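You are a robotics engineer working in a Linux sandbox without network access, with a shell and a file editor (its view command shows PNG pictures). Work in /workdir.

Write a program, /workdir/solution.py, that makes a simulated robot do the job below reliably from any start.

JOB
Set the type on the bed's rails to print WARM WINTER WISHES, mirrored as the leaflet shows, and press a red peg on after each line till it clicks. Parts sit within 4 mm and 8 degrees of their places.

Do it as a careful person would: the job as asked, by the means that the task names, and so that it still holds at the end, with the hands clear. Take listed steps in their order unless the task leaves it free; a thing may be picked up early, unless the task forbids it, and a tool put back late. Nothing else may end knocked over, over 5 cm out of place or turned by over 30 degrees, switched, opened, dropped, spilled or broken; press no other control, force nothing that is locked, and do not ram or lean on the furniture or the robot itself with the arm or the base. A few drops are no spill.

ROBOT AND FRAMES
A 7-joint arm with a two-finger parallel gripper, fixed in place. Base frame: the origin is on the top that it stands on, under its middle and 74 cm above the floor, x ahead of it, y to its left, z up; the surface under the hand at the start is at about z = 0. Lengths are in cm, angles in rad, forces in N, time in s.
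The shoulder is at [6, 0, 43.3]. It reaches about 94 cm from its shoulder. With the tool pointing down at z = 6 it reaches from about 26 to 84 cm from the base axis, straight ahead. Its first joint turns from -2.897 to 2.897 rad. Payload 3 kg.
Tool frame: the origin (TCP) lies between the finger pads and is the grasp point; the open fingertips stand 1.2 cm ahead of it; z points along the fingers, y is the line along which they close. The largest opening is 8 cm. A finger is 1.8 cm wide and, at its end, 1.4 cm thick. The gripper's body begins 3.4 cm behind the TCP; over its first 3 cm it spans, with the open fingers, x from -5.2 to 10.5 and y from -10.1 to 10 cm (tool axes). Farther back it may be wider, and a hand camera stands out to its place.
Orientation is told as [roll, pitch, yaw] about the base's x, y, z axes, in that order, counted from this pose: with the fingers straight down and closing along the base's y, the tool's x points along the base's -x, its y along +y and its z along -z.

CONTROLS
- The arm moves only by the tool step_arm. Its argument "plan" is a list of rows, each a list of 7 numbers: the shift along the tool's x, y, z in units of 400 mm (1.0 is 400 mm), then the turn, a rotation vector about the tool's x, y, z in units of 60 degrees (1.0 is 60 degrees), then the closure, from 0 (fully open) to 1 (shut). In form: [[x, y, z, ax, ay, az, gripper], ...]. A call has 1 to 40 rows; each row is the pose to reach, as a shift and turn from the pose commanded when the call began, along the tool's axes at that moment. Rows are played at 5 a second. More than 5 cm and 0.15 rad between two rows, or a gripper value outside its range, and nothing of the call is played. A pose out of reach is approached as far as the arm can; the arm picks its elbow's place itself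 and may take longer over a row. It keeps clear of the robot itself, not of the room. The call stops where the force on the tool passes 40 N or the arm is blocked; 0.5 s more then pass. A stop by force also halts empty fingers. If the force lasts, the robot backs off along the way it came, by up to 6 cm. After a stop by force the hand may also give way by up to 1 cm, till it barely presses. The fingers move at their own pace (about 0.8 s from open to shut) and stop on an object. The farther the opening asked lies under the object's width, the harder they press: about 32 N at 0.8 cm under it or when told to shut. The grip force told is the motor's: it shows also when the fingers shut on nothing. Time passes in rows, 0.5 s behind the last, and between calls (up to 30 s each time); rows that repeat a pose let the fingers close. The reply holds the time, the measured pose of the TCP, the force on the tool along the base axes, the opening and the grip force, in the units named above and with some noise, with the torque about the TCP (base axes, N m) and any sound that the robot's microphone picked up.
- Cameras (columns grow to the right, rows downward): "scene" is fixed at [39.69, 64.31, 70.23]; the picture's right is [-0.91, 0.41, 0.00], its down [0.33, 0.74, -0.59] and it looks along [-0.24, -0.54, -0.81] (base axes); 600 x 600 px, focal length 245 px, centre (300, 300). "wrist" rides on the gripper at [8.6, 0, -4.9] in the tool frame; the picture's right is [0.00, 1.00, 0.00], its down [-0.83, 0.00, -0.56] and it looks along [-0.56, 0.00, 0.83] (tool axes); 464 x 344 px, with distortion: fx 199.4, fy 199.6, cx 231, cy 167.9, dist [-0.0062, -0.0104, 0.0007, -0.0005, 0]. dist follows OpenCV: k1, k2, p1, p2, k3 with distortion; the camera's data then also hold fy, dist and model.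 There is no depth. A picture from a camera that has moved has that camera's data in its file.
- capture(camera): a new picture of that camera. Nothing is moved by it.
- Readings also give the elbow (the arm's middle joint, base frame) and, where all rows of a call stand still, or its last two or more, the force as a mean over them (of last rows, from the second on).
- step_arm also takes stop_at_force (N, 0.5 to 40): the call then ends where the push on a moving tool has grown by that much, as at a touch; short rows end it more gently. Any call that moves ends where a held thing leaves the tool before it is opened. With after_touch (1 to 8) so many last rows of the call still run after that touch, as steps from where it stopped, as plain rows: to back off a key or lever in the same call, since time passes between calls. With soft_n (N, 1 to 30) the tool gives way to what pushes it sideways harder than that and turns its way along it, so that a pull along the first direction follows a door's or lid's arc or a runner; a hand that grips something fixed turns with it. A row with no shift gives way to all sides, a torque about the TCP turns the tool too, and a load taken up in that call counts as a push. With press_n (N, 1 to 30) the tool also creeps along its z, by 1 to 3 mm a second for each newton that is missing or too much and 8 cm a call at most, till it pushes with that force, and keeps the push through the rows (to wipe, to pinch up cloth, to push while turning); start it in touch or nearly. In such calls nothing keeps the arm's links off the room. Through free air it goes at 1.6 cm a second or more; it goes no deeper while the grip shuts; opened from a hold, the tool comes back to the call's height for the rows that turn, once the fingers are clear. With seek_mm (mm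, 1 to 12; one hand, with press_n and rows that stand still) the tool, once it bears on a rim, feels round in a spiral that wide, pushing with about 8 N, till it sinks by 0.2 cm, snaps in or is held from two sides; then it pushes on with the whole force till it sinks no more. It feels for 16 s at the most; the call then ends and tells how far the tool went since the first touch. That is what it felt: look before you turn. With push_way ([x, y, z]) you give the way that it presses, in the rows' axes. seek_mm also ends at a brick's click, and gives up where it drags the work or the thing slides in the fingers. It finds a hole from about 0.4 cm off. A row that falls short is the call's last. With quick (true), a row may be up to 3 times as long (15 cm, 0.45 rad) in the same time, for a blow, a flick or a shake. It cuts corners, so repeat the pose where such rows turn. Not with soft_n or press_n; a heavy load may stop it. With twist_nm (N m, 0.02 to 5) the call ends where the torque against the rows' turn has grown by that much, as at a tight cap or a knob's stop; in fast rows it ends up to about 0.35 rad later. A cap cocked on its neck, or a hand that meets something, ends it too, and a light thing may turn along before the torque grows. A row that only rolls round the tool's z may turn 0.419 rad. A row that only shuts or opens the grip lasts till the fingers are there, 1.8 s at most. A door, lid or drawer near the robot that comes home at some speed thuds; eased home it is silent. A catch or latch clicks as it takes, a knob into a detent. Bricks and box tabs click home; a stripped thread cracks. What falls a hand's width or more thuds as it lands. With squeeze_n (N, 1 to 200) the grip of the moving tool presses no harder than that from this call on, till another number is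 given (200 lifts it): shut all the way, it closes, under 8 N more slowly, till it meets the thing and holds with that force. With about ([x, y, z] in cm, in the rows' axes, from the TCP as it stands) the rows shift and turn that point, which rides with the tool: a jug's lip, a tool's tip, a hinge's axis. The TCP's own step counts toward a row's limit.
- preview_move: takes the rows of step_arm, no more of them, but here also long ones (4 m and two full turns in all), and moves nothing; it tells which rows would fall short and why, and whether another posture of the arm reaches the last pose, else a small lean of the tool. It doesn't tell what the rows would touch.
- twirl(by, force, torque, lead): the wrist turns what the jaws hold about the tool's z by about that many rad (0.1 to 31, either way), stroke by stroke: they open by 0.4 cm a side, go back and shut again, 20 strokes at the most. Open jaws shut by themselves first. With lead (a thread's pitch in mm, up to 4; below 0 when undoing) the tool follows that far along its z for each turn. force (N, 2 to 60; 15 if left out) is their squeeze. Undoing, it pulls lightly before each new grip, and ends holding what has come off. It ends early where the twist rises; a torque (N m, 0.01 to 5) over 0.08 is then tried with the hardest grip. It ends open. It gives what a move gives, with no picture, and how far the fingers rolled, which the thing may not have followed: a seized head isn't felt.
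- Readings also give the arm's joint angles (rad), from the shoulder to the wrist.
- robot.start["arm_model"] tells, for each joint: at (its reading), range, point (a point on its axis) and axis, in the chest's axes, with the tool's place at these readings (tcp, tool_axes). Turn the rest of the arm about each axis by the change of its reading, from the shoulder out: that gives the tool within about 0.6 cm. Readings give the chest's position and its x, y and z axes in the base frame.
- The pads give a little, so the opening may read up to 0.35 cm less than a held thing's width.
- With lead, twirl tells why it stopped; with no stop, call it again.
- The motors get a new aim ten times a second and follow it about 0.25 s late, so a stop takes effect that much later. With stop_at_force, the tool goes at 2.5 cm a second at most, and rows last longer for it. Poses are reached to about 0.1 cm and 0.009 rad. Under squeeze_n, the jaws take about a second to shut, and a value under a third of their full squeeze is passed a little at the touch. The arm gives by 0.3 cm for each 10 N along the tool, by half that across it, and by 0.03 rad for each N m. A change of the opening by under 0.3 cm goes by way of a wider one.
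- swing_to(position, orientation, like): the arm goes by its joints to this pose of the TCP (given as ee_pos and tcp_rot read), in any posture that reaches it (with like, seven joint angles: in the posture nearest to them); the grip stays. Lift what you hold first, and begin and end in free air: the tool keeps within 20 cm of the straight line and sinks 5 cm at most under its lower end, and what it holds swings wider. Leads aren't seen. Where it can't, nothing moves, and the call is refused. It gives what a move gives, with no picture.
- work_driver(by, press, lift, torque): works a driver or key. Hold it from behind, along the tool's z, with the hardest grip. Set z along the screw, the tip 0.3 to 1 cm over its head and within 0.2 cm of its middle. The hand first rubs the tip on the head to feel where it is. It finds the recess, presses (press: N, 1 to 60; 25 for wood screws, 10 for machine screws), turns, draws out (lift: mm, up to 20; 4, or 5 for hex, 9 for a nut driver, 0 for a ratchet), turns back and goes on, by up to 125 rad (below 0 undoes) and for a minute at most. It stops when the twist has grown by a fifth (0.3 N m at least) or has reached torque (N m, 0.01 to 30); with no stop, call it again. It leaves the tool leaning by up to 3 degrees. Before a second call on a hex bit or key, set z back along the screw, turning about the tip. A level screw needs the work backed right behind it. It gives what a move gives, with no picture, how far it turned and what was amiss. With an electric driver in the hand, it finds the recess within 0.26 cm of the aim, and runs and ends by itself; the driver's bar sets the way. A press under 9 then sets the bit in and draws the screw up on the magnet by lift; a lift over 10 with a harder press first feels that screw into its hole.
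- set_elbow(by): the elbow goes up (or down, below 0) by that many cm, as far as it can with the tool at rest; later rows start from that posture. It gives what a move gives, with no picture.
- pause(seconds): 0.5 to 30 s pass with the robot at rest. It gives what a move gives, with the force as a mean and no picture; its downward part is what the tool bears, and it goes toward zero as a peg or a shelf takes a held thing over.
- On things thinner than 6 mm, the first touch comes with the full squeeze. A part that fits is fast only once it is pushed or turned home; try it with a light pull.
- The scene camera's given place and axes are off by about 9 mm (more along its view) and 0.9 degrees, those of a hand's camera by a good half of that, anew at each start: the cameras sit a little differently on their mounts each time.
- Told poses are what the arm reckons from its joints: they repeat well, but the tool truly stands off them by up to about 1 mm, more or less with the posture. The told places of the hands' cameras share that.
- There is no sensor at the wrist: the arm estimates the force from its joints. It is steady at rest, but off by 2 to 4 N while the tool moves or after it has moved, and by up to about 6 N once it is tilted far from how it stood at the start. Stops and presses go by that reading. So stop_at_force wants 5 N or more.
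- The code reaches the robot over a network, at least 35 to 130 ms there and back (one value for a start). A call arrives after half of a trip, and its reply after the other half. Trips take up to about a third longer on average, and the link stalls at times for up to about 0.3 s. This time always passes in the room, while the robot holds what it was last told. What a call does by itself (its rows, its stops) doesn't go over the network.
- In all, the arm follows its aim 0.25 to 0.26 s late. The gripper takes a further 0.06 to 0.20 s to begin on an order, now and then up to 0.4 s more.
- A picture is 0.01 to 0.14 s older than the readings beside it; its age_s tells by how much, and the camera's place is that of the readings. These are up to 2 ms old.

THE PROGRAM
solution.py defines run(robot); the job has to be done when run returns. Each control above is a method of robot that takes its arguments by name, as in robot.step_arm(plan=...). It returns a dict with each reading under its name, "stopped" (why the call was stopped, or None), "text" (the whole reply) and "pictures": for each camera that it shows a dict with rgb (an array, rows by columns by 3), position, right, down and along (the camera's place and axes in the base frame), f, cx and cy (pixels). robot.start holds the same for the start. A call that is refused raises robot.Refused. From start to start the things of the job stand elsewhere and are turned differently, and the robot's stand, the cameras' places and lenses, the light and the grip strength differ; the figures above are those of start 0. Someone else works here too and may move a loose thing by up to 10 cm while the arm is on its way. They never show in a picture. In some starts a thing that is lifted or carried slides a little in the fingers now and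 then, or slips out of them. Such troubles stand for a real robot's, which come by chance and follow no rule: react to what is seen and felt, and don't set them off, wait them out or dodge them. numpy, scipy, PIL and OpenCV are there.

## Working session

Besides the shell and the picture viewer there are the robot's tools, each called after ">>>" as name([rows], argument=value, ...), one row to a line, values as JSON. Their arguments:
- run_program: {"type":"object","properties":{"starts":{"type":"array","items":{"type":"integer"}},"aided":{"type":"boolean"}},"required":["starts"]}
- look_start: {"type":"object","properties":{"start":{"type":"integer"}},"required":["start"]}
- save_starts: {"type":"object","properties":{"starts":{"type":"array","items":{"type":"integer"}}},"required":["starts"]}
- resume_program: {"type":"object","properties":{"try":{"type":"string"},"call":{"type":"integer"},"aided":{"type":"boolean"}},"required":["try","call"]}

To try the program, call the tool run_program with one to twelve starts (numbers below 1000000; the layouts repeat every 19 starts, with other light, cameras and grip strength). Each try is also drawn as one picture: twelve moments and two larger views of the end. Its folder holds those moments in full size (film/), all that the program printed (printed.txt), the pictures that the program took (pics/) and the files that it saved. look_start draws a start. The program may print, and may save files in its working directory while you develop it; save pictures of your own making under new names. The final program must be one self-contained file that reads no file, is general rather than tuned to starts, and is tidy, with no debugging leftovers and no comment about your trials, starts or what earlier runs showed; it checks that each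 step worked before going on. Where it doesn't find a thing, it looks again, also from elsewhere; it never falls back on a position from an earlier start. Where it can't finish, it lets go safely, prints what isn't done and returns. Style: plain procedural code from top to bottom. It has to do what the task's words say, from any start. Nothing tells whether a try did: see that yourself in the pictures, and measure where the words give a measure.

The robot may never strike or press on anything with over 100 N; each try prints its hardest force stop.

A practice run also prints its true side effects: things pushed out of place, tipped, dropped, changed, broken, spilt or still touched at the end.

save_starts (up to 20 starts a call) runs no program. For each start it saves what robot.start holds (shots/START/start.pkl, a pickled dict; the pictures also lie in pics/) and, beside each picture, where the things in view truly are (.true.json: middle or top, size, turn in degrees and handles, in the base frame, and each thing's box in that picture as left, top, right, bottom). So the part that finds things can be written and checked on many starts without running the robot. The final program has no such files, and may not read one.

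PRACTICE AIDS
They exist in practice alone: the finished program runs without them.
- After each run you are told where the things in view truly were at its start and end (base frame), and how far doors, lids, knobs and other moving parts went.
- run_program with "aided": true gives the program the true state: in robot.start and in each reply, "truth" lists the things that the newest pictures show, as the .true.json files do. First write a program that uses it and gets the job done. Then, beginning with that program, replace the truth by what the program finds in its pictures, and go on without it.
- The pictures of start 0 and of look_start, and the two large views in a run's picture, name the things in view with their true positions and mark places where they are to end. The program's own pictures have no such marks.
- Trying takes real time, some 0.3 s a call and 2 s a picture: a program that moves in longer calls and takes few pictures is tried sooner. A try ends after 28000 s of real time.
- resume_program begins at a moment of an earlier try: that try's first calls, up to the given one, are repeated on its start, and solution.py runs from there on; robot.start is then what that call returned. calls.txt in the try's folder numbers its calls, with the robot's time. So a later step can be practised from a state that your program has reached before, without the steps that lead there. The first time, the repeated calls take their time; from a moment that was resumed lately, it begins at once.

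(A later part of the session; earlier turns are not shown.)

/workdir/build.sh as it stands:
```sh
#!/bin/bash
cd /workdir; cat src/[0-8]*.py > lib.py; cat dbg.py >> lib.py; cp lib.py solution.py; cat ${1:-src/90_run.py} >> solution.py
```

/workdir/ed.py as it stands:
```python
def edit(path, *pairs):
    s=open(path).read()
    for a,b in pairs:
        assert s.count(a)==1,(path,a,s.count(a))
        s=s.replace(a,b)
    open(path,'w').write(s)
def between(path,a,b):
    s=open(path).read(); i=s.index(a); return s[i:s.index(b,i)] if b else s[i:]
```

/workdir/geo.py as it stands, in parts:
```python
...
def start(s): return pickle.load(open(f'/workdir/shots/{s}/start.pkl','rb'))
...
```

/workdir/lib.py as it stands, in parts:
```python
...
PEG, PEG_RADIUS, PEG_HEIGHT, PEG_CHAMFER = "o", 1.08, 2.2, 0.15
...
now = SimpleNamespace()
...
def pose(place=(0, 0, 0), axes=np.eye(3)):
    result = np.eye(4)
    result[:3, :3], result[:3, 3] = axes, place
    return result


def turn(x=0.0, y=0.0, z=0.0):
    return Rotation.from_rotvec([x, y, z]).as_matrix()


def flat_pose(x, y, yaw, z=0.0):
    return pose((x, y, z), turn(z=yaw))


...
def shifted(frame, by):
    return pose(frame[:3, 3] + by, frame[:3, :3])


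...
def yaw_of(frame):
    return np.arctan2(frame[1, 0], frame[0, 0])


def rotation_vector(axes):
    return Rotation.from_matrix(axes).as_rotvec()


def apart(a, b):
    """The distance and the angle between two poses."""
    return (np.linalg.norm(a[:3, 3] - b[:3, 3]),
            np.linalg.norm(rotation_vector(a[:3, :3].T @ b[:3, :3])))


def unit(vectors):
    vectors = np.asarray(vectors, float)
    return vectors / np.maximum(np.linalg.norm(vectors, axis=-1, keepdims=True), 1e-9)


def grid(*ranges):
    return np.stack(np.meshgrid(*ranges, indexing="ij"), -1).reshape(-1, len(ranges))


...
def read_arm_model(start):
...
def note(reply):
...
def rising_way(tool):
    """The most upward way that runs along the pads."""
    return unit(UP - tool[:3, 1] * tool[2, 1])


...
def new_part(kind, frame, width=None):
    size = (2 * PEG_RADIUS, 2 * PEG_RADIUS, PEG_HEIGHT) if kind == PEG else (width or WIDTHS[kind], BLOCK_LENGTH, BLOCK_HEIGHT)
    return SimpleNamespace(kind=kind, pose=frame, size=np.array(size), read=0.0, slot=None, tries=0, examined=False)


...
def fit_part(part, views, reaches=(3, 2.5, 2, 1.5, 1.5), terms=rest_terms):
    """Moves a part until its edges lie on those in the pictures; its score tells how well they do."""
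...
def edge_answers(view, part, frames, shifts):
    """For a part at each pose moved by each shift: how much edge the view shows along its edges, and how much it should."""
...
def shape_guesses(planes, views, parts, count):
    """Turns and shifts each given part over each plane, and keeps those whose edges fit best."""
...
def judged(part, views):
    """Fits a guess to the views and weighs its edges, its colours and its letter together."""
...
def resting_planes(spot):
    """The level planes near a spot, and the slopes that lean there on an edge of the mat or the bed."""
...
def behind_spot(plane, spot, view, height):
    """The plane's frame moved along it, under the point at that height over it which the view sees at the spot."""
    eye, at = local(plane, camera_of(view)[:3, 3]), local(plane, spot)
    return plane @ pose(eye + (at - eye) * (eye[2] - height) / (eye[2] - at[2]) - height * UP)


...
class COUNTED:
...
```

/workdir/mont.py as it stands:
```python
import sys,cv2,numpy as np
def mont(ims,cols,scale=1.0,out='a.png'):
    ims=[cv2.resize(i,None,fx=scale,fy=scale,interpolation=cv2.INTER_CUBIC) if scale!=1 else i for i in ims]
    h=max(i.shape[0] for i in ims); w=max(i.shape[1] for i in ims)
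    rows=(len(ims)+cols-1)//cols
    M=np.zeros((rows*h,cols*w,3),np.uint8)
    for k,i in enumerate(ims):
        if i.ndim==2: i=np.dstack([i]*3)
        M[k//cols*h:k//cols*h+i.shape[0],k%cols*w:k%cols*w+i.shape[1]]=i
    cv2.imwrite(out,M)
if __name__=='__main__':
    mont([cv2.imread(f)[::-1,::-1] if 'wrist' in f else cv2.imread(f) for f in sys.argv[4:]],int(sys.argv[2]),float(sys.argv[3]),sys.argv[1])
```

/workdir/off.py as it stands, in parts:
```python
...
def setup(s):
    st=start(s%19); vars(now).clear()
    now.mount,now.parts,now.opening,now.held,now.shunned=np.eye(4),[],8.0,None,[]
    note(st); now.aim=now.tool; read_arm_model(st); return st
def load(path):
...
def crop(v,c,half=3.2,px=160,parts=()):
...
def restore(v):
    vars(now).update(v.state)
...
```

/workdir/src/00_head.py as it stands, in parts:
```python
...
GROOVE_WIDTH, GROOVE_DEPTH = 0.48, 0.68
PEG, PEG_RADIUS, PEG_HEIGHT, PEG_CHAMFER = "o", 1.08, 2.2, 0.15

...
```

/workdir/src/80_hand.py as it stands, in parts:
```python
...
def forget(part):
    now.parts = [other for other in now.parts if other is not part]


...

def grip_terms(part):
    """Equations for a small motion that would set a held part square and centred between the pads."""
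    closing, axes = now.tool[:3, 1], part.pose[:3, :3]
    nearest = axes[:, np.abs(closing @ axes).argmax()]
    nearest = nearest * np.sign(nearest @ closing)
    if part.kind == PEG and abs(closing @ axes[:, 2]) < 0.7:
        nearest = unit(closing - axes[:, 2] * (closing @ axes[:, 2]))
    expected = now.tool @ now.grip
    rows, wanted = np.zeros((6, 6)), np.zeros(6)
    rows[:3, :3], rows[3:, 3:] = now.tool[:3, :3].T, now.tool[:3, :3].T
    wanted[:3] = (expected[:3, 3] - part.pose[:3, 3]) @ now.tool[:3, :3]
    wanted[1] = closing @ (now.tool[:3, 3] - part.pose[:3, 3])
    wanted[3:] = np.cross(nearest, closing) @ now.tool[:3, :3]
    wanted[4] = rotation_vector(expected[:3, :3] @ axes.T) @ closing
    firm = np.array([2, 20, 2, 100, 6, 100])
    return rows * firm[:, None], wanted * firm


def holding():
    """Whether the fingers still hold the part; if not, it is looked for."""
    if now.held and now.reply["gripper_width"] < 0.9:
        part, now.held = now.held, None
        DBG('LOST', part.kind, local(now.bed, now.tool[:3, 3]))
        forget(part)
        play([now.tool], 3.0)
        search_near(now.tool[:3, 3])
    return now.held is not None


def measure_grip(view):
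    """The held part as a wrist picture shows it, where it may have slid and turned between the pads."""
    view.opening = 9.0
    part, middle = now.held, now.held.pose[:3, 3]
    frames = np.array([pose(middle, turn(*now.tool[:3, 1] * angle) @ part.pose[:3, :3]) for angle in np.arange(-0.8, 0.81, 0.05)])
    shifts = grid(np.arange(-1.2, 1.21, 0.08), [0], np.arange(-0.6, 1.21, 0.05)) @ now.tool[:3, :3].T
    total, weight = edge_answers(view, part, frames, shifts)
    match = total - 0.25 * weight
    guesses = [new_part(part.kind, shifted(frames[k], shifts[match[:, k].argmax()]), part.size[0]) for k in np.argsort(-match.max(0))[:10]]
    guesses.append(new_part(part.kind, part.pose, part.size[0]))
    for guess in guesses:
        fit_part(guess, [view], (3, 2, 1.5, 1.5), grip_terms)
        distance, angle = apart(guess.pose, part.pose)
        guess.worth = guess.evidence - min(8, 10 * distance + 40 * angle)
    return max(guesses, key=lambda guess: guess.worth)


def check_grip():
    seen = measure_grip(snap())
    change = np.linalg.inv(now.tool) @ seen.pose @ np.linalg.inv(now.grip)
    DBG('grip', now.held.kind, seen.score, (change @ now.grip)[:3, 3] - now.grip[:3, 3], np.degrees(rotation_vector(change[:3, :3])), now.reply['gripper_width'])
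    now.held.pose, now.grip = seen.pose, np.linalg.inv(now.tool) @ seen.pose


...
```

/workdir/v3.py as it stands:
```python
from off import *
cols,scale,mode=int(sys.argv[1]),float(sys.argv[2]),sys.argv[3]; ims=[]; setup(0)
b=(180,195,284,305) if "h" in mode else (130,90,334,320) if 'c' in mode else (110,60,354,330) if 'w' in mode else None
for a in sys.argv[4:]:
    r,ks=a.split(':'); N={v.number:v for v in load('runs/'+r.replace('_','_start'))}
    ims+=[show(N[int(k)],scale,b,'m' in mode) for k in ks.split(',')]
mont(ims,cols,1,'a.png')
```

>>> run_program(starts=[12])

```text
start 12: the program ran to its end; ended at 3 s after 20 calls; force stops 0; side effects: none; picture: runs/017_start12/film.png
truly, at the start (base frame, cm): letter w block middle [21.1, 67.7, 2.1], turned 132.0 degrees; letter a block middle [5.7, 46.5, 1.2], turned -175.0 degrees; letter r block middle [36.8, 55.3, 2.1], turned -81.0 degrees; letter m block middle [41.4, 38.5, 2.1], turned -51.0 degrees; snowflake block middle [38.3, 17.1, 2.1], turned 173.0 degrees; letter w block middle [32.1, 25.0, 2.1], turned -97.0 degrees; letter i block middle [13.5, 38.7, 1.6], turned -86.0 degrees; letter n block middle [16.3, 80.4, 1.0], turned 33.0 degrees; letter t block middle [25.2, 73.8, 2.1], turned 140.0 degrees; letter e block middle [23.1, 16.5, 2.1], turned -69.0 degrees; letter r block middle [42.8, 52.0, 2.1], turned -17.0 degrees; letter w block middle [31.9, 6.2, 1.2], turned -157.0 degrees; letter i block middle [5.9, 60.3, 1.2], turned 32.0 degrees; letter s block middle [43.9, 26.4, 1.8], turned 123.0 degrees; letter h block middle [36.2, 34.4, 2.1], turned -156.0 degrees; letter e block middle [41.0, 67.3, 2.1], turned 54.0 degrees
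truly, at the end (base frame, cm): letter w block middle [21.1, 67.7, 2.1], turned 132.0 degrees; letter a block middle [5.7, 46.5, 1.2], turned -175.0 degrees; letter r block middle [36.8, 55.3, 2.1], turned -81.0 degrees; letter m block middle [41.4, 38.5, 2.1], turned -51.0 degrees; snowflake block middle [38.3, 17.1, 2.1], turned 173.0 degrees; letter w block middle [32.1, 25.0, 2.1], turned -97.0 degrees; letter i block middle [13.5, 38.7, 1.6], turned -86.0 degrees; letter n block middle [16.3, 80.4, 1.0], turned 33.0 degrees; letter t block middle [25.2, 73.8, 2.1], turned 140.0 degrees; letter e block middle [23.1, 16.5, 2.1], turned -69.0 degrees; letter r block middle [42.8, 52.0, 2.1], turned -17.0 degrees; letter w block middle [31.9, 6.2, 1.2], turned -157.0 degrees; letter i block middle [5.9, 60.3, 1.2], turned 32.0 degrees; letter s block middle [43.9, 26.4, 1.8], turned 123.0 degrees; letter h block middle [36.2, 34.4, 2.1], turned -156.0 degrees; letter e block middle [41.0, 67.3, 2.1], turned 54.0 degrees
ture of the arm reac
4 would fall short: row 1, 2 (row 1: the arm would meet the robot's body; short by 16.9 cm and 0.0 rad; another posture of the arm r
5 would fall short: row 1, 2 (row 1: the arm would meet the robot's body; short by 18.0 cm and 0.0 rad; another posture of the arm r
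6 would fall short: row 1, 2 (row 1: the arm would meet the robot's body; short by 18.0 cm and 0.0 rad; another posture of the arm r
7 would fall short: row 1, 2 (row 1: the arm would meet the robot's body; short by 16.1 cm and 0.0 rad; another posture of the arm r
15 [ 0.78  -0.843  1.389  2.765  1.105  0.965  1.236] [-15.8, -10.12, 65.4] None clock: 1.2
{'stopped': None, 'text': "would fall short: row 1 (row 1: the arm would meet the robot's body; short by 42.8 cm and 0.0 rad; another posture of the arm reaches the last pose)", 'would fall short': "row 1 (row 1: the arm would meet the robot's body; short by 42.8 cm and 0.0 rad; another posture of the arm reaches the last pose)", 'pictures': {}}
0 would fall short: row 1, 2 (row 1: the arm would meet the robot's body; short by 11.4 cm and 0.0 rad; another posture of the arm r
1 would fall short: row 1, 2 (row 1: the arm would meet the robot's body; short by 12.5 cm and 0.0 rad; another posture of the arm r
2 would fall short: row 2 (row 2: the arm would meet the robot's body; short by 45.4 cm and 0.0 rad; another posture of the arm reac
3 would fall short: row 2 (row 2: the arm would meet the robot's body; short by 48.0 cm and 0.0 rad; another posture of the arm reac
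4 would fall short: row 1, 2 (row 1: the arm would meet the robot's body; short by 16.9 cm and 0.0 rad; another posture of the arm r
5 would fall short: row 1, 2 (row 1: the arm would meet the robot's body; short by 18.0 cm and 0.0 rad; another posture of the arm r
6 would fall short: row 1, 2 (row 1: the arm would meet the robot's body; short by 18.0 cm and 0.0 rad; another posture of the arm r
7 would fall short: row 1, 2 (row 1: the arm would meet the robot's body; short by 16.1 cm and 0.0 rad; another posture of the arm r
-15 [ 0.684 -1.384  1.459  2.731  1.395  1.443  1.094] [-23.09, -13.09, 49.99] None clock: 3.1
{'stopped': None, 'text': "would fall short: row 1 (row 1: the arm would meet the robot's body; short by 42.3 cm and 0.0 rad; another posture of the arm reaches the last pose)", 'would fall short': "row 1 (row 1: the arm would meet the robot's body; short by 42.3 cm and 0.0 rad; another posture of the arm reaches the last pose)", 'pictures': {}}
```

```bash
cd /workdir && cat > exp6.py <<'E'


def rows_to(poses):
    rows = []
    for target in poses:
        step = np.linalg.inv(now.tool) @ target
        rows.append([*(step[:3, 3] / 40), *(rotation_vector(step[:3, :3]) / (np.pi / 3)), 0])
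    return np.array(rows).tolist()

def run(robot):
    vars(now).update(robot=COUNTED(robot), mount=np.eye(4), parts=[], held=None, opening=8.0, rail_offset=0.0, shunned=[])
    note(robot.start); read_arm_model(robot.start)
    home = pose((30, 35, 35), now.tool[:3, :3])
    rng = np.random.default_rng(0); n = 0; import re
    for k in range(400):
        d = rng.uniform((-20, -5, -5), (20, 40, 50)); r = rng.uniform(-1.1, 1.1, 3)
        step = pose(now.tool[:3, 3] + d, turn(*r) @ now.tool[:3, :3])
        mid = pose((15, 40, 35 + d[2] / 2), step[:3, :3])
        t = robot.preview_move(plan=rows_to([step, mid, home]))['text']
        m = re.match(r'would fall short: row ([0-9, ]+)\(', t)
        if not m or '3' not in m[1]:
            print(d.round(), r.round(1), t[:100]); n += 1
            if n > 12: break
    print(k, n)
E
./build.sh exp6.py
```

```text
(no output)
```

>>> run_program(starts=[12])

```text
start 12: the program ran to its end; ended at 19 s after 400 calls; force stops 0; side effects: none; picture: runs/018_start12/film.png
truly, at the start (base frame, cm): letter w block middle [21.1, 67.7, 2.1], turned 132.0 degrees; letter a block middle [5.7, 46.5, 1.2], turned -175.0 degrees; letter r block middle [36.8, 55.3, 2.1], turned -81.0 degrees; letter m block middle [41.4, 38.5, 2.1], turned -51.0 degrees; snowflake block middle [38.3, 17.1, 2.1], turned 173.0 degrees; letter w block middle [32.1, 25.0, 2.1], turned -97.0 degrees; letter i block middle [13.5, 38.7, 1.6], turned -86.0 degrees; letter n block middle [16.3, 80.4, 1.0], turned 33.0 degrees; letter t block middle [25.2, 73.8, 2.1], turned 140.0 degrees; letter e block middle [23.1, 16.5, 2.1], turned -69.0 degrees; letter r block middle [42.8, 52.0, 2.1], turned -17.0 degrees; letter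 w block middle [31.9, 6.2, 1.2], turned -157.0 degrees; letter i block middle [5.9, 60.3, 1.2], turned 32.0 degrees; letter s block middle [43.9, 26.4, 1.8], turned 123.0 degrees; letter h block middle [36.2, 34.4, 2.1], turned -156.0 degrees; letter e block middle [41.0, 67.3, 2.1], turned 54.0 degrees
truly, at the end (base frame, cm): letter w block middle [21.1, 67.7, 2.1], turned 132.0 degrees; letter a block middle [5.7, 46.5, 1.2], turned -175.0 degrees; letter r block middle [36.8, 55.3, 2.1], turned -81.0 degrees; letter m block middle [41.4, 38.5, 2.1], turned -51.0 degrees; snowflake block middle [38.3, 17.1, 2.1], turned 173.0 degrees; letter w block middle [32.1, 25.0, 2.1], turned -97.0 degrees; letter i block middle [13.5, 38.7, 1.6], turned -86.0 degrees; letter n block middle [16.3, 80.4, 1.0], turned 33.0 degrees; letter t block middle [25.2, 73.8, 2.1], turned 140.0 degrees; letter e block middle [23.1, 16.5, 2.1], turned -69.0 degrees; letter r block middle [42.8, 52.0, 2.1], turned -17.0 degrees; letter w block middle [31.9, 6.2, 1.2], turned -157.0 degrees; letter i block middle [5.9, 60.3, 1.2], turned 32.0 degrees; letter s block middle [43.9, 26.4, 1.8], turned 123.0 degrees; letter h block middle [36.2, 34.4, 2.1], turned -156.0 degrees; letter e block middle [41.0, 67.3, 2.1], turned 54.0 degrees
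399 0
```

```bash
cd /workdir && python - <<'E'
from off import *
for s in sorted((int(d) for d in os.listdir('shots')),key=lambda s:(s%19,s)):
    st=start(s); print(s%19,s,np.round(st['ee_pos']).astype(int),np.round(st['joint angles'],1)[:4],end=' | ' if s%2 else '\n')
E
```

```text
0 0 [ 40 -22  27] [-0.6 -0.1 -0.   2.7]
1 1 [ 33 -42  34] [-1.  -0.  -0.   2.4] | 2 2 [ 36 -43  33] [-0.9  0.1 -0.   2.3]
3 3 [20 38 35] [ 1.2 -0.3  0.   2.6] | 3 22 [35 42 33] [1.  0.  0.  2.3]
4 4 [ 36 -26  26] [-0.7 -0.1 -0.   2.7]
5 5 [44  8 34] [ 0.2 -0.4  0.   2.7] | 6 6 [39 34 25] [0.8 0.1 0.  2.5]
7 7 [ 4 52 29] [ 1.8  0.1 -0.2  2.3] | 7 26 [ 4 52 26] [ 2.   0.2 -0.3  2.3]
7 45 [-1 52 26] [ 2.2  0.2 -0.5  2.3] | 8 8 [20 43 34] [ 1.2 -0.2  0.   2.5]
8 27 [19 50 35] [1.3 0.  0.  2.3] | 9 9 [48 27 33] [0.6 0.  0.  2.4] | 10 10 [54  9 35] [ 0.1 -0.1  0.   2.4]
11 11 [ 0 53 32] [ 1.9  0.1 -0.2  2.2] | 11 30 [-4 38 27] [ 0.9 -0.3  0.9  2.7]
11 49 [11 47 26] [ 1.5  0.1 -0.   2.5] | 12 12 [-9 32 26] [ 0.8 -0.8  1.4  2.8]
12 31 [16 52 29] [1.4 0.2 0.  2.3] | 12 50 [36 32 32] [ 0.8 -0.1  0.   2.6]
12 69 [ 9 49 33] [ 1.4 -0.   0.1  2.4] | 12 88 [-2 42 30] [ 0.9 -0.2  0.9  2.6]
12 107 [52 21 29] [ 0.4  0.1 -0.   2.4] | 12 126 [17 37 27] [ 1.3 -0.2  0.   2.8]
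12 145 [31 37 31] [ 0.9 -0.1  0.1  2.5] | 12 164 [ 9 41 29] [ 1.3 -0.2  0.2  2.7]
13 13 [ 6 44 31] [ 1.1 -0.2  0.5  2.6] | 13 32 [12 48 32] [ 1.4 -0.   0.   2.4]
13 51 [12 40 27] [ 1.3 -0.1  0.1  2.7] | 14 14 [-2 50 28] [ 2.2  0.1 -0.4  2.4]
14 33 [44 21 32] [ 0.5 -0.2  0.1  2.6] | 14 52 [ 2 40 30] [ 1.  -0.3  0.7  2.7]
15 15 [ 35 -24  33] [-0.7 -0.4  0.   2.8] | 16 16 [-9 49 27] [ 2.2  0.1 -0.3  2.4]
16 35 [12 41 33] [ 1.3 -0.2  0.1  2.6] | 16 54 [-7 39 30] [ 1.2 -0.3  0.7  2.7]
17 17 [ 44 -17  35] [ 0.2 -0.3 -0.6  2.6] | 18 18 [48 29 32] [0.6 0.  0.  2.3]
```

```bash
cd /workdir && export OMP_NUM_THREADS=1 OPENBLAS_NUM_THREADS=1; python - <<'E'
from ed import *
P='src/80_hand.py'
edit(P,(between(P,'def grip_terms','def holding():'),'''def sliding_axes():
    """The level way along the pads, the closing line and the way in which a held part would slide down."""
    closing, downward = now.tool[:3, 1], -rising_way(now.tool)
    return np.c_[np.cross(closing, downward), closing, downward]


def grip_terms(part):
    """Equations for a small motion that would set a held part square and centred between the pads."""
    closing, axes, ways = now.tool[:3, 1], part.pose[:3, :3], sliding_axes()
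    nearest = axes[:, np.abs(closing @ axes).argmax()]
    nearest = nearest * np.sign(nearest @ closing)
    if part.kind == PEG and abs(closing @ axes[:, 2]) < 0.7:
        nearest = unit(closing - axes[:, 2] * (closing @ axes[:, 2]))
    expected = now.tool @ now.grip
    wanted = np.r_[(expected[:3, 3] - part.pose[:3, 3]) @ ways, np.cross(nearest, closing) @ ways]
    wanted[1] = closing @ (now.tool[:3, 3] - part.pose[:3, 3])
    wanted[4] = rotation_vector(expected[:3, :3] @ axes.T) @ closing
    firm = np.array([FX, 20, 2, 100, FR, 100])
    return np.kron(np.eye(2), ways.T) * firm[:, None], wanted * firm


FX, FR, PX = 30, 6, 40
'''),
(between(P,'def measure_grip','def check_grip'),'''def measure_grip(view):
    """The held part as a wrist picture shows it, where it may have slid and turned between the pads."""
    view.opening = 9.0
    part, middle, ways = now.held, now.held.pose[:3, 3], sliding_axes()
    frames = np.array([pose(middle, turn(*ways[:, 1] * angle) @ part.pose[:3, :3]) for angle in np.arange(-0.6, 0.61, 0.05)])
    shifts = grid(np.arange(-0.4, 0.41, 0.08), [0], np.arange(-0.5, 1.31, 0.05)) @ ways.T
    total, weight = edge_answers(view, part, frames, shifts)
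    match = total - 0.25 * weight
    guesses = [new_part(part.kind, shifted(frames[k], shifts[match[:, k].argmax()]), part.size[0]) for k in np.argsort(-match.max(0))[:10]]
    guesses.append(new_part(part.kind, part.pose, part.size[0]))
    for guess in guesses:
        fit_part(guess, [view], (3, 2, 1.5, 1.5), grip_terms)
        if part.kind == PEG:
            guess.pose = guess.pose @ flat_pose(0, 0, -yaw_of(np.linalg.inv(part.pose) @ guess.pose))
        distance, angle = apart(guess.pose, part.pose)
        sideways = abs((guess.pose[:3, 3] - middle) @ ways[:, 0])
        guess.worth = guess.evidence - min(8, 10 * distance + 40 * angle) - PX * max(0, sideways - 0.1)
    return max(guesses, key=lambda guess: guess.worth)


'''))
E
./build.sh; cat > t14.py <<'E'
from off import *
import multiprocessing as mp, time
cv2.setNumThreads(1)
if not os.path.exists('held.pkl'):
  D=[]
  for run in sorted(glob.glob('runs/01[46]*')):
    V=load(run); setup(0); last=None
    for v in V[18:]:
      restore(v); first=last is None; last=now.held
      if not now.held or not first: continue
      T=[t for t in v.truth or [] if np.linalg.norm(np.array(t['centre'])-v.tool[:3,3])<2.5 and ('block' in t['name'] or 'peg' in t['name'])]
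      t=min(T,key=lambda t:np.linalg.norm(np.array(t['centre'])-v.tool[:3,3]),default=None)
      if t: v.truth=t; D.append((run[5:],v))
  pickle.dump(D,open('held.pkl','wb'))
D=pickle.load(open('held.pkl','rb')); setup(0)
def one(a):
    (run,v),par=a; lib.FX,lib.FR,lib.PX=par; restore(v); t=v.truth; v.maps={}
    s=measure_grip(v); e=(np.array(t['centre'])-s.pose[:3,3])@sliding_axes(); e0=(np.array(t['centre'])-now.held.pose[:3,3])@sliding_axes()
    tilt=np.degrees(np.arccos(np.clip(s.pose[2,2],-1,1)))
    return [*e,tilt-t['tilt'] if t['tilt']<30 and tilt<30 else 0,*e0,s.score]
with mp.Pool(2) as P:
  for par in eval(sys.argv[1]):
    R=np.array(P.map(one,[(d,par) for d in D],8)); print(par,len(R),R.mean(0).round(3),R.std(0).round(3))
    for (run,v),r in zip(D,R):
        if abs(r[0])>0.22 or abs(r[2])>0.17 or abs(r[3])>3: print('  ',run,v.number,v.state['held'].kind,r.round(2))
E
time python t14.py "[(2,6,0),(30,6,40),(60,60,60)]"
```

```text
(2, 6, 0) 339 [-0.044  0.007 -0.037  0.477 -0.048  0.004 -0.045  0.68 ] [0.095 0.06  0.09  0.892 0.108 0.047 0.08  0.085]
   014_start0 31 M [ 0.22 -0.   -0.42  4.41 -0.01 -0.06 -0.06  0.42]
   014_start0 84 S [-0.23  0.14 -0.04  0.54 -0.15  0.11 -0.06  0.61]
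   014_start1 80 ? [-0.22  0.06 -0.03  0.    0.02 -0.01 -0.1   0.83]
   014_start1 102 S [ 0.1   0.02 -0.11  3.03 -0.08  0.04 -0.06  0.71]
   014_start1 110 E [-0.4   0.13  0.11 -4.43 -0.03  0.17 -0.08  0.51]
   014_start4 91 E [ 0.15  0.07 -0.19  1.3   0.08 -0.01 -0.04  0.59]
   016_start10 54 E [-0.28 -0.    0.06  1.62 -0.21 -0.08  0.02  0.43]
   016_start10 61 ? [-0.04  0.1   0.33  0.   -0.04  0.06  0.29  0.61]
   016_start10 67 ? [-0.06 -0.07  0.29  0.   -0.13 -0.05  0.23  0.78]
   016_start10 71 R [-0.26  0.01  0.05  1.43 -0.16 -0.05 -0.19  0.51]
   016_start10 82 I [-0.02  0.   -0.17  0.96  0.24 -0.06 -0.32  0.63]
   016_start10 98 ? [ 0.06  0.02  0.42  0.    0.18 -0.03  0.3   0.63]
   016_start10 104 ? [ 0.02  0.05  0.33  0.   -0.01  0.02  0.35  0.59]
   016_start11 46 E [-0.36 -0.05  0.17  3.56 -0.23 -0.11 -0.09  0.47]
   016_start11 106 S [-0.24  0.04  0.02  0.17 -0.19  0.01  0.05  0.71]
   016_start15 92 W [ 0.02 -0.08 -0.62  6.44  0.41 -0.12 -0.08  0.33]
   016_start16 82 W [-0.3  -0.01  0.1  -0.7  -0.19 -0.05 -0.04  0.38]
   016_start17 57 W [-0.04 -0.01  0.03 -4.43 -0.06 -0.04 -0.04  0.7 ]
   016_start18 25 R [-0.03 -0.04 -0.21  1.5  -0.14 -0.03 -0.08  0.68]
   016_start18 55 ? [ 0.04 -0.1  -0.18  0.    0.12 -0.   -0.32  0.59]
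   016_start3 40 ? [-0.29  0.07  0.33  0.    0.03  0.04  0.06  0.55]
   016_start3 44 ? [-0.09  0.03  0.58  0.   -0.07  0.03  0.4   0.48]
   016_start5 26 ? [-0.31  0.02  0.01  0.   -0.34 -0.02  0.03  0.64]
   016_start5 56 ? [-0.01  0.09  0.22  0.    0.02  0.06  0.09  0.62]
   016_start5 98 I [-0.1   0.05 -0.1   3.17  0.    0.02 -0.12  0.81]
(30, 6, 40) 339 [-0.049  0.008 -0.029  0.554 -0.048  0.004 -0.045  0.633] [0.106 0.059 0.091 0.929 0.108 0.047 0.08  0.095]
   014_start0 96 S [-0.23 -0.   -0.08  1.55 -0.13  0.01 -0.06  0.63]
   014_start1 57 T [-0.24 -0.03 -0.02  1.34 -0.27 -0.   -0.06  0.7 ]
   014_start4 47 N [-0.26 -0.1   0.04  0.68 -0.19 -0.03 -0.06  0.65]
   014_start8 41 M [-0.07 -0.02 -0.03  3.36 -0.07 -0.02 -0.16  0.64]
   016_start10 61 ? [-0.04  0.1   0.33  0.   -0.04  0.06  0.29  0.61]
   016_start10 67 ? [-0.12 -0.07  0.41  0.   -0.13 -0.05  0.23  0.78]
   016_start10 82 I [ 0.24 -0.05 -0.35 -0.36  0.24 -0.06 -0.32  0.5 ]
   016_start10 98 ? [ 0.17  0.01  0.4   0.    0.18 -0.03  0.3   0.53]
   016_start10 104 ? [-0.    0.05  0.33  0.   -0.01  0.02  0.35  0.58]
   016_start11 46 E [-0.23 -0.04  0.05  4.12 -0.23 -0.11 -0.09  0.48]
   016_start11 64 E [-0.28 -0.02  0.04  0.62 -0.28  0.05 -0.03  0.53]
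   016_start11 99 E [-0.28  0.04 -0.    0.66 -0.29  0.09 -0.08  0.52]
   016_start15 32 M [-0.09  0.01  0.18  0.26 -0.09 -0.   -0.12  0.58]
   016_start15 55 E [-0.22  0.05  0.2   0.56 -0.23  0.03  0.01  0.5 ]
   016_start15 92 W [ 0.41 -0.11 -0.16  5.32  0.41 -0.12 -0.08  0.23]
   016_start16 79 R [ 0.08  0.04 -0.13  3.12  0.08 -0.01 -0.16  0.51]
   016_start17 57 W [-0.06 -0.01  0.04 -4.42 -0.06 -0.04 -0.04  0.7 ]
   016_start18 19 W [ 0.23  0.03 -0.21  1.48  0.23  0.05 -0.07  0.54]
   016_start18 32 M [ 0.15 -0.04 -0.29  1.14  0.16 -0.03 -0.04  0.58]
   016_start18 51 ? [-0.23 -0.02 -0.12  0.   -0.22  0.02  0.02  0.61]
   016_start18 55 ? [ 0.12 -0.1  -0.22  0.    0.12 -0.   -0.32  0.53]
   016_start18 89 R [ 0.03 -0.02 -0.2   2.21  0.04  0.01 -0.03  0.6 ]
   016_start18 109 I [ 0.06 -0.04 -0.23  0.25  0.07  0.03 -0.02  0.76]
   016_start18 123 H [ 0.14 -0.03 -0.26  1.55  0.15 -0.05  0.22  0.56]
   016_start3 40 ? [0.03 0.02 0.18 0.   0.03 0.04 0.06 0.51]
   016_start3 44 ? [-0.07  0.03  0.58  0.   -0.07  0.03  0.4   0.49]
   016_start3 48 * [-0.23 -0.05  0.05  0.32 -0.24 -0.03 -0.03  0.5 ]
   016_start3 57 N [ 0.04  0.01 -0.13  4.4   0.04 -0.01 -0.08  0.55]
   016_start3 93 E [ 0.12  0.04 -0.19  1.33  0.13 -0.01 -0.02  0.63]
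   016_start5 26 ? [-0.34  0.02  0.03  0.   -0.34 -0.02  0.03  0.63]
   016_start5 41 ? [ 0.32  0.03 -0.05  0.    0.32  0.02 -0.12  0.54]
   016_start5 47 ? [ 0.29 -0.03  0.06  0.    0.29 -0.02 -0.09  0.48]
   016_start5 56 ? [0.02 0.09 0.21 0.   0.02 0.06 0.09 0.62]
   016_start6 24 ? [-0.32 -0.06  0.07  0.   -0.32 -0.02  0.12  0.67]
   016_start7 29 M [-0.4   0.03  0.02  3.99 -0.4   0.02 -0.04  0.45]
(60, 60, 60) 339 [-0.049  0.008 -0.026  0.119 -0.048  0.004 -0.045  0.619] [0.108 0.058 0.087 0.674 0.108 0.047 0.08  0.099]
   014_start0 96 S [-0.23  0.   -0.06  0.24 -0.13  0.01 -0.06  0.55]
   014_start1 57 T [-0.24 -0.03 -0.01  0.39 -0.27 -0.   -0.06  0.69]
   014_start4 47 N [-0.27 -0.1   0.05  0.48 -0.19 -0.03 -0.06  0.63]
   016_start10 61 ? [-0.04  0.09  0.34  0.   -0.04  0.06  0.29  0.62]
   016_start10 67 ? [-0.14 -0.06  0.32  0.   -0.13 -0.05  0.23  0.51]
   016_start10 82 I [ 0.24 -0.05 -0.35 -0.59  0.24 -0.06 -0.32  0.5 ]
   016_start10 98 ? [ 0.18  0.01  0.4   0.    0.18 -0.03  0.3   0.55]
   016_start10 104 ? [-0.    0.05  0.33  0.   -0.01  0.02  0.35  0.59]
   016_start11 46 E [-0.23 -0.02  0.02  0.29 -0.23 -0.11 -0.09  0.44]
   016_start11 64 E [-0.28 -0.01  0.05  0.23 -0.28  0.05 -0.03  0.51]
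   016_start11 99 E [-0.29  0.06  0.05 -0.41 -0.29  0.09 -0.08  0.56]
   016_start15 32 M [-0.09  0.01  0.17  0.09 -0.09 -0.   -0.12  0.59]
   016_start15 55 E [-0.23  0.05  0.21  0.24 -0.23  0.03  0.01  0.49]
   016_start15 92 W [ 0.41 -0.11 -0.18  5.41  0.41 -0.12 -0.08  0.24]
   016_start15 99 I [ 0.02 -0.   -0.18  0.2   0.02  0.06 -0.09  0.78]
   016_start15 103 I [-0.14  0.02  0.17  0.28 -0.14  0.    0.02  0.65]
   016_start16 79 R [ 0.08  0.03 -0.17  0.26  0.08 -0.01 -0.16  0.42]
   016_start17 83 S [-0.03 -0.04 -0.   -3.04 -0.03 -0.04 -0.13  0.88]
   016_start18 19 W [ 0.23  0.03 -0.23  0.91  0.23  0.05 -0.07  0.51]
   016_start18 32 M [ 0.16 -0.05 -0.24 -0.5   0.16 -0.03 -0.04  0.51]
   016_start18 51 ? [-0.23 -0.02 -0.12  0.   -0.22  0.02  0.02  0.62]
   016_start18 55 ? [ 0.12 -0.1  -0.18  0.    0.12 -0.   -0.32  0.53]
   016_start18 92 W [ 0.09  0.03 -0.18  0.44  0.1   0.02 -0.09  0.49]
   016_start18 109 I [ 0.07 -0.03 -0.23 -0.81  0.07  0.03 -0.02  0.69]
   016_start3 40 ? [0.03 0.02 0.18 0.   0.03 0.04 0.06 0.49]
   016_start3 44 ? [-0.08  0.02  0.49  0.   -0.07  0.03  0.4   0.41]
   016_start3 48 * [-0.24 -0.05  0.05  0.07 -0.24 -0.03 -0.03  0.5 ]
   016_start5 26 ? [-0.34  0.02  0.02  0.   -0.34 -0.02  0.03  0.63]
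   016_start5 41 ? [ 0.32  0.04 -0.05  0.    0.32  0.02 -0.12  0.54]
   016_start5 47 ? [ 0.29 -0.03  0.06  0.    0.29 -0.02 -0.09  0.48]
   016_start6 24 ? [-0.32 -0.06  0.06  0.   -0.32 -0.02  0.12  0.65]
   016_start7 29 M [-0.4   0.04 -0.01  5.28 -0.4   0.02 -0.04  0.46]
real	0m53.685s
user	1m38.548s
sys	0m3.996s
```

```bash
cd /workdir && export OMP_NUM_THREADS=1 OPENBLAS_NUM_THREADS=1; sed -i "s/if abs(r\[0\])>0.22 or abs(r\[2\])>0.17 or abs(r\[3\])>3:/if v.state['held'].kind!='?' and (abs(r[0]+.045)>0.22 or abs(r[2]+.04)>0.18 or abs(r[3])>3):/" t14.py; python t14.py "[(5,30,0),(8,30,10),(8,60,0),(14,60,10)]"; python v3.py 6 2.0 hm 014_0:31 016_15:92 014_1:110 016_11:46 016_16:82 016_7:29
```

```text
(5, 30, 0) 339 [-0.043  0.007 -0.032  0.273 -0.048  0.004 -0.045  0.677] [0.083 0.06  0.078 0.7   0.108 0.047 0.08  0.089]
   016_start15 92 W [ 0.1  -0.07 -0.    5.41  0.41 -0.12 -0.08  0.32]
   016_start17 57 W [-0.05 -0.01  0.02 -3.63 -0.06 -0.04 -0.04  0.65]
   016_start17 83 S [-0.03 -0.04  0.   -3.03 -0.03 -0.04 -0.13  0.87]
   016_start7 29 M [-0.21  0.01 -0.08  5.   -0.4   0.02 -0.04  0.47]
(8, 30, 10) 339 [-0.044  0.008 -0.031  0.275 -0.048  0.004 -0.045  0.67 ] [0.089 0.061 0.078 0.711 0.108 0.047 0.08  0.089]
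   016_start10 82 I [ 0.24 -0.05 -0.35 -0.46  0.24 -0.06 -0.32  0.53]
   016_start15 92 W [ 0.31 -0.11 -0.13  5.35  0.41 -0.12 -0.08  0.28]
   016_start15 103 I [-0.14  0.01  0.17  0.37 -0.14  0.    0.02  0.66]
   016_start17 57 W [-0.05 -0.01  0.02 -3.61 -0.06 -0.04 -0.04  0.65]
   016_start17 83 S [-0.03 -0.04 -0.   -3.04 -0.03 -0.04 -0.13  0.86]
   016_start7 29 M [-0.34  0.01 -0.04  5.23 -0.4   0.02 -0.04  0.41]
(8, 60, 0) 339 [-0.044  0.008 -0.029  0.114 -0.048  0.004 -0.045  0.663] [0.089 0.06  0.078 0.661 0.108 0.047 0.08  0.09 ]
   016_start10 82 I [ 0.24 -0.05 -0.35 -0.57  0.24 -0.06 -0.32  0.52]
   016_start11 99 E [-0.28  0.06  0.04 -0.39 -0.29  0.09 -0.08  0.57]
   016_start15 55 E [-0.16  0.05  0.15  0.55 -0.23  0.03  0.01  0.54]
   016_start15 92 W [ 0.3  -0.11 -0.14  5.39  0.41 -0.12 -0.08  0.28]
   016_start15 103 I [-0.14  0.02  0.17  0.3  -0.14  0.    0.02  0.65]
   016_start17 83 S [-0.03 -0.04 -0.   -3.04 -0.03 -0.04 -0.13  0.88]
   016_start7 29 M [-0.34  0.01 -0.04  5.28 -0.4   0.02 -0.04  0.4 ]
(14, 60, 10) 339 [-0.047  0.008 -0.026  0.117 -0.048  0.004 -0.045  0.644] [0.099 0.06  0.083 0.673 0.108 0.047 0.08  0.095]
   016_start10 82 I [ 0.25 -0.05 -0.35 -0.58  0.24 -0.06 -0.32  0.5 ]
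   016_start11 99 E [-0.28  0.06  0.04 -0.4  -0.29  0.09 -0.08  0.57]
   016_start15 32 M [-0.09  0.01  0.17  0.06 -0.09 -0.   -0.12  0.59]
   016_start15 55 E [-0.21  0.05  0.19  0.37 -0.23  0.03  0.01  0.5 ]
   016_start15 92 W [ 0.37 -0.13  0.07  5.36  0.41 -0.12 -0.08  0.25]
   016_start15 103 I [-0.14  0.01  0.17  0.3  -0.14  0.    0.02  0.65]
   016_start17 83 S [-0.03 -0.04 -0.   -3.04 -0.03 -0.04 -0.13  0.88]
   016_start18 19 W [ 0.19  0.03 -0.21  0.81  0.23  0.05 -0.07  0.53]
   016_start18 32 M [ 0.14 -0.05 -0.23 -0.47  0.16 -0.03 -0.04  0.53]
   016_start2 44 N [ 0.18  0.   -0.15 -1.8   0.2  -0.   -0.04  0.33]
   016_start7 29 M [-0.4   0.03 -0.01  5.27 -0.4   0.02 -0.04  0.44]
```

View /workdir/a.png

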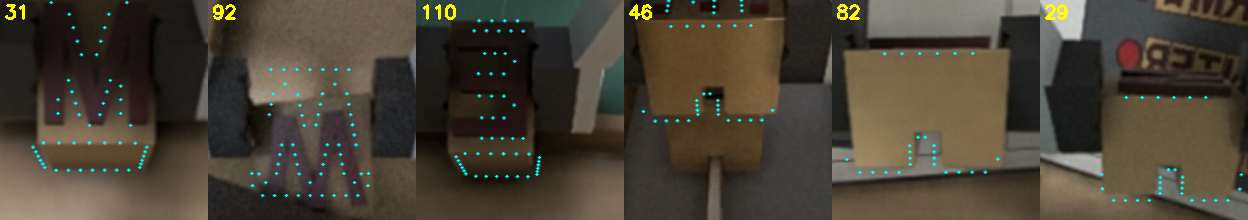

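```bash
cd /workdir && export OMP_NUM_THREADS=1 OPENBLAS_NUM_THREADS=1; python - <<'E'
from ed import *
P='src/80_hand.py'
edit(P,('[FX, 20, 2, 100, FR, 100]','[5, 20, 2, 100, 30, 100]'),('FX, FR, PX = 30, 6, 40\n',''),
('''        sideways = abs((guess.pose[:3, 3] - middle) @ ways[:, 0])
''',''),(' - PX * max(0, sideways - 0.1)',''))
edit('src/00_head.py',('1.08, 2.2, 0.15','1.08, 2.2, 0.12'))
E
./build.sh; cat > t28.py <<'E'
from off import *
import multiprocessing as mp
cv2.setNumThreads(1)
D=pickle.load(open('pegs.pkl','rb')); setup(0)
def one(a):
    run,v,p=a; restore(v); forget(p); spot=p.pose[:3,3]; views=[v]
    levels, slopes = ([behind_spot(plane, spot, views[0], 1.7) for plane in planes] for planes in resting_planes(spot))
    up,ly=([new_part(PEG, pose(axes=axes))] for axes in (np.eye(3),turn(y=np.pi/2)))
    A=[judged(g,views) for plane in levels+slopes for g in shape_guesses([plane],views,up,1)]
    B=[judged(g,views) for g in shape_guesses(levels,views,ly,3)]
    a=max((g for g in A+B if abs(g.pose[2,2])>.7),key=lambda g:g.worth); b=max((g for g in A+B if abs(g.pose[2,2])<.7),key=lambda g:g.worth)
    return run,v.number,round(p.pose[2,2],2),round(a.worth,2),round(b.worth,2),round(a.score,2),round(b.score,2),crop(v,spot,2.2,110,[a]),crop(v,spot,2.2,110,[b]),crop(v,spot,2.2,110)
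with mp.Pool(2) as P: R=P.map(one,D)
R.sort(key=lambda r:r[3]/r[4]); ims=[]
for r in R[:16]: print(r[:7]); ims+=r[7:]
print(np.percentile([r[3]/r[4] for r in R],[10,25,50,90]))
mont(ims,12,1,'a.png')
E
python t28.py | sed 's/np.float64//g'
```

```text
('016_start17', 111, (0.0), (0.59), (0.9), (0.35), (0.81))
('016_start17', 107, (-0.01), (0.51), (0.67), (0.26), (0.44))
('016_start3', 141, (0.0), (0.56), (0.73), (0.31), (0.53))
('016_start3', 140, (0.0), (0.54), (0.7), (0.3), (0.49))
('016_start17', 110, (-0.02), (0.68), (0.85), (0.47), (0.73))
('016_start16', 121, (1.0), (0.71), (0.76), (0.51), (0.57))
('016_start17', 102, (1.0), (0.82), (0.8), (0.67), (0.65))
('016_start3', 148, (0.0), (0.82), (0.8), (0.67), (0.64))
('016_start5', 133, (1.0), (0.78), (0.76), (0.61), (0.58))
('016_start3', 145, (1.0), (0.69), (0.67), (0.48), (0.45))
('016_start17', 114, (0.93), (0.6), (0.58), (0.36), (0.34))
('016_start17', 126, (1.0), (0.81), (0.78), (0.66), (0.6))
('016_start5', 134, (1.0), (0.8), (0.77), (0.63), (0.59))
('016_start5', 144, (1.0), (0.8), (0.77), (0.64), (0.59))
('016_start11', 119, (1.0), (0.76), (0.73), (0.58), (0.53))
('016_start17', 122, (1.0), (0.81), (0.77), (0.66), (0.59))
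[1.039 1.094 1.16  1.261]
```

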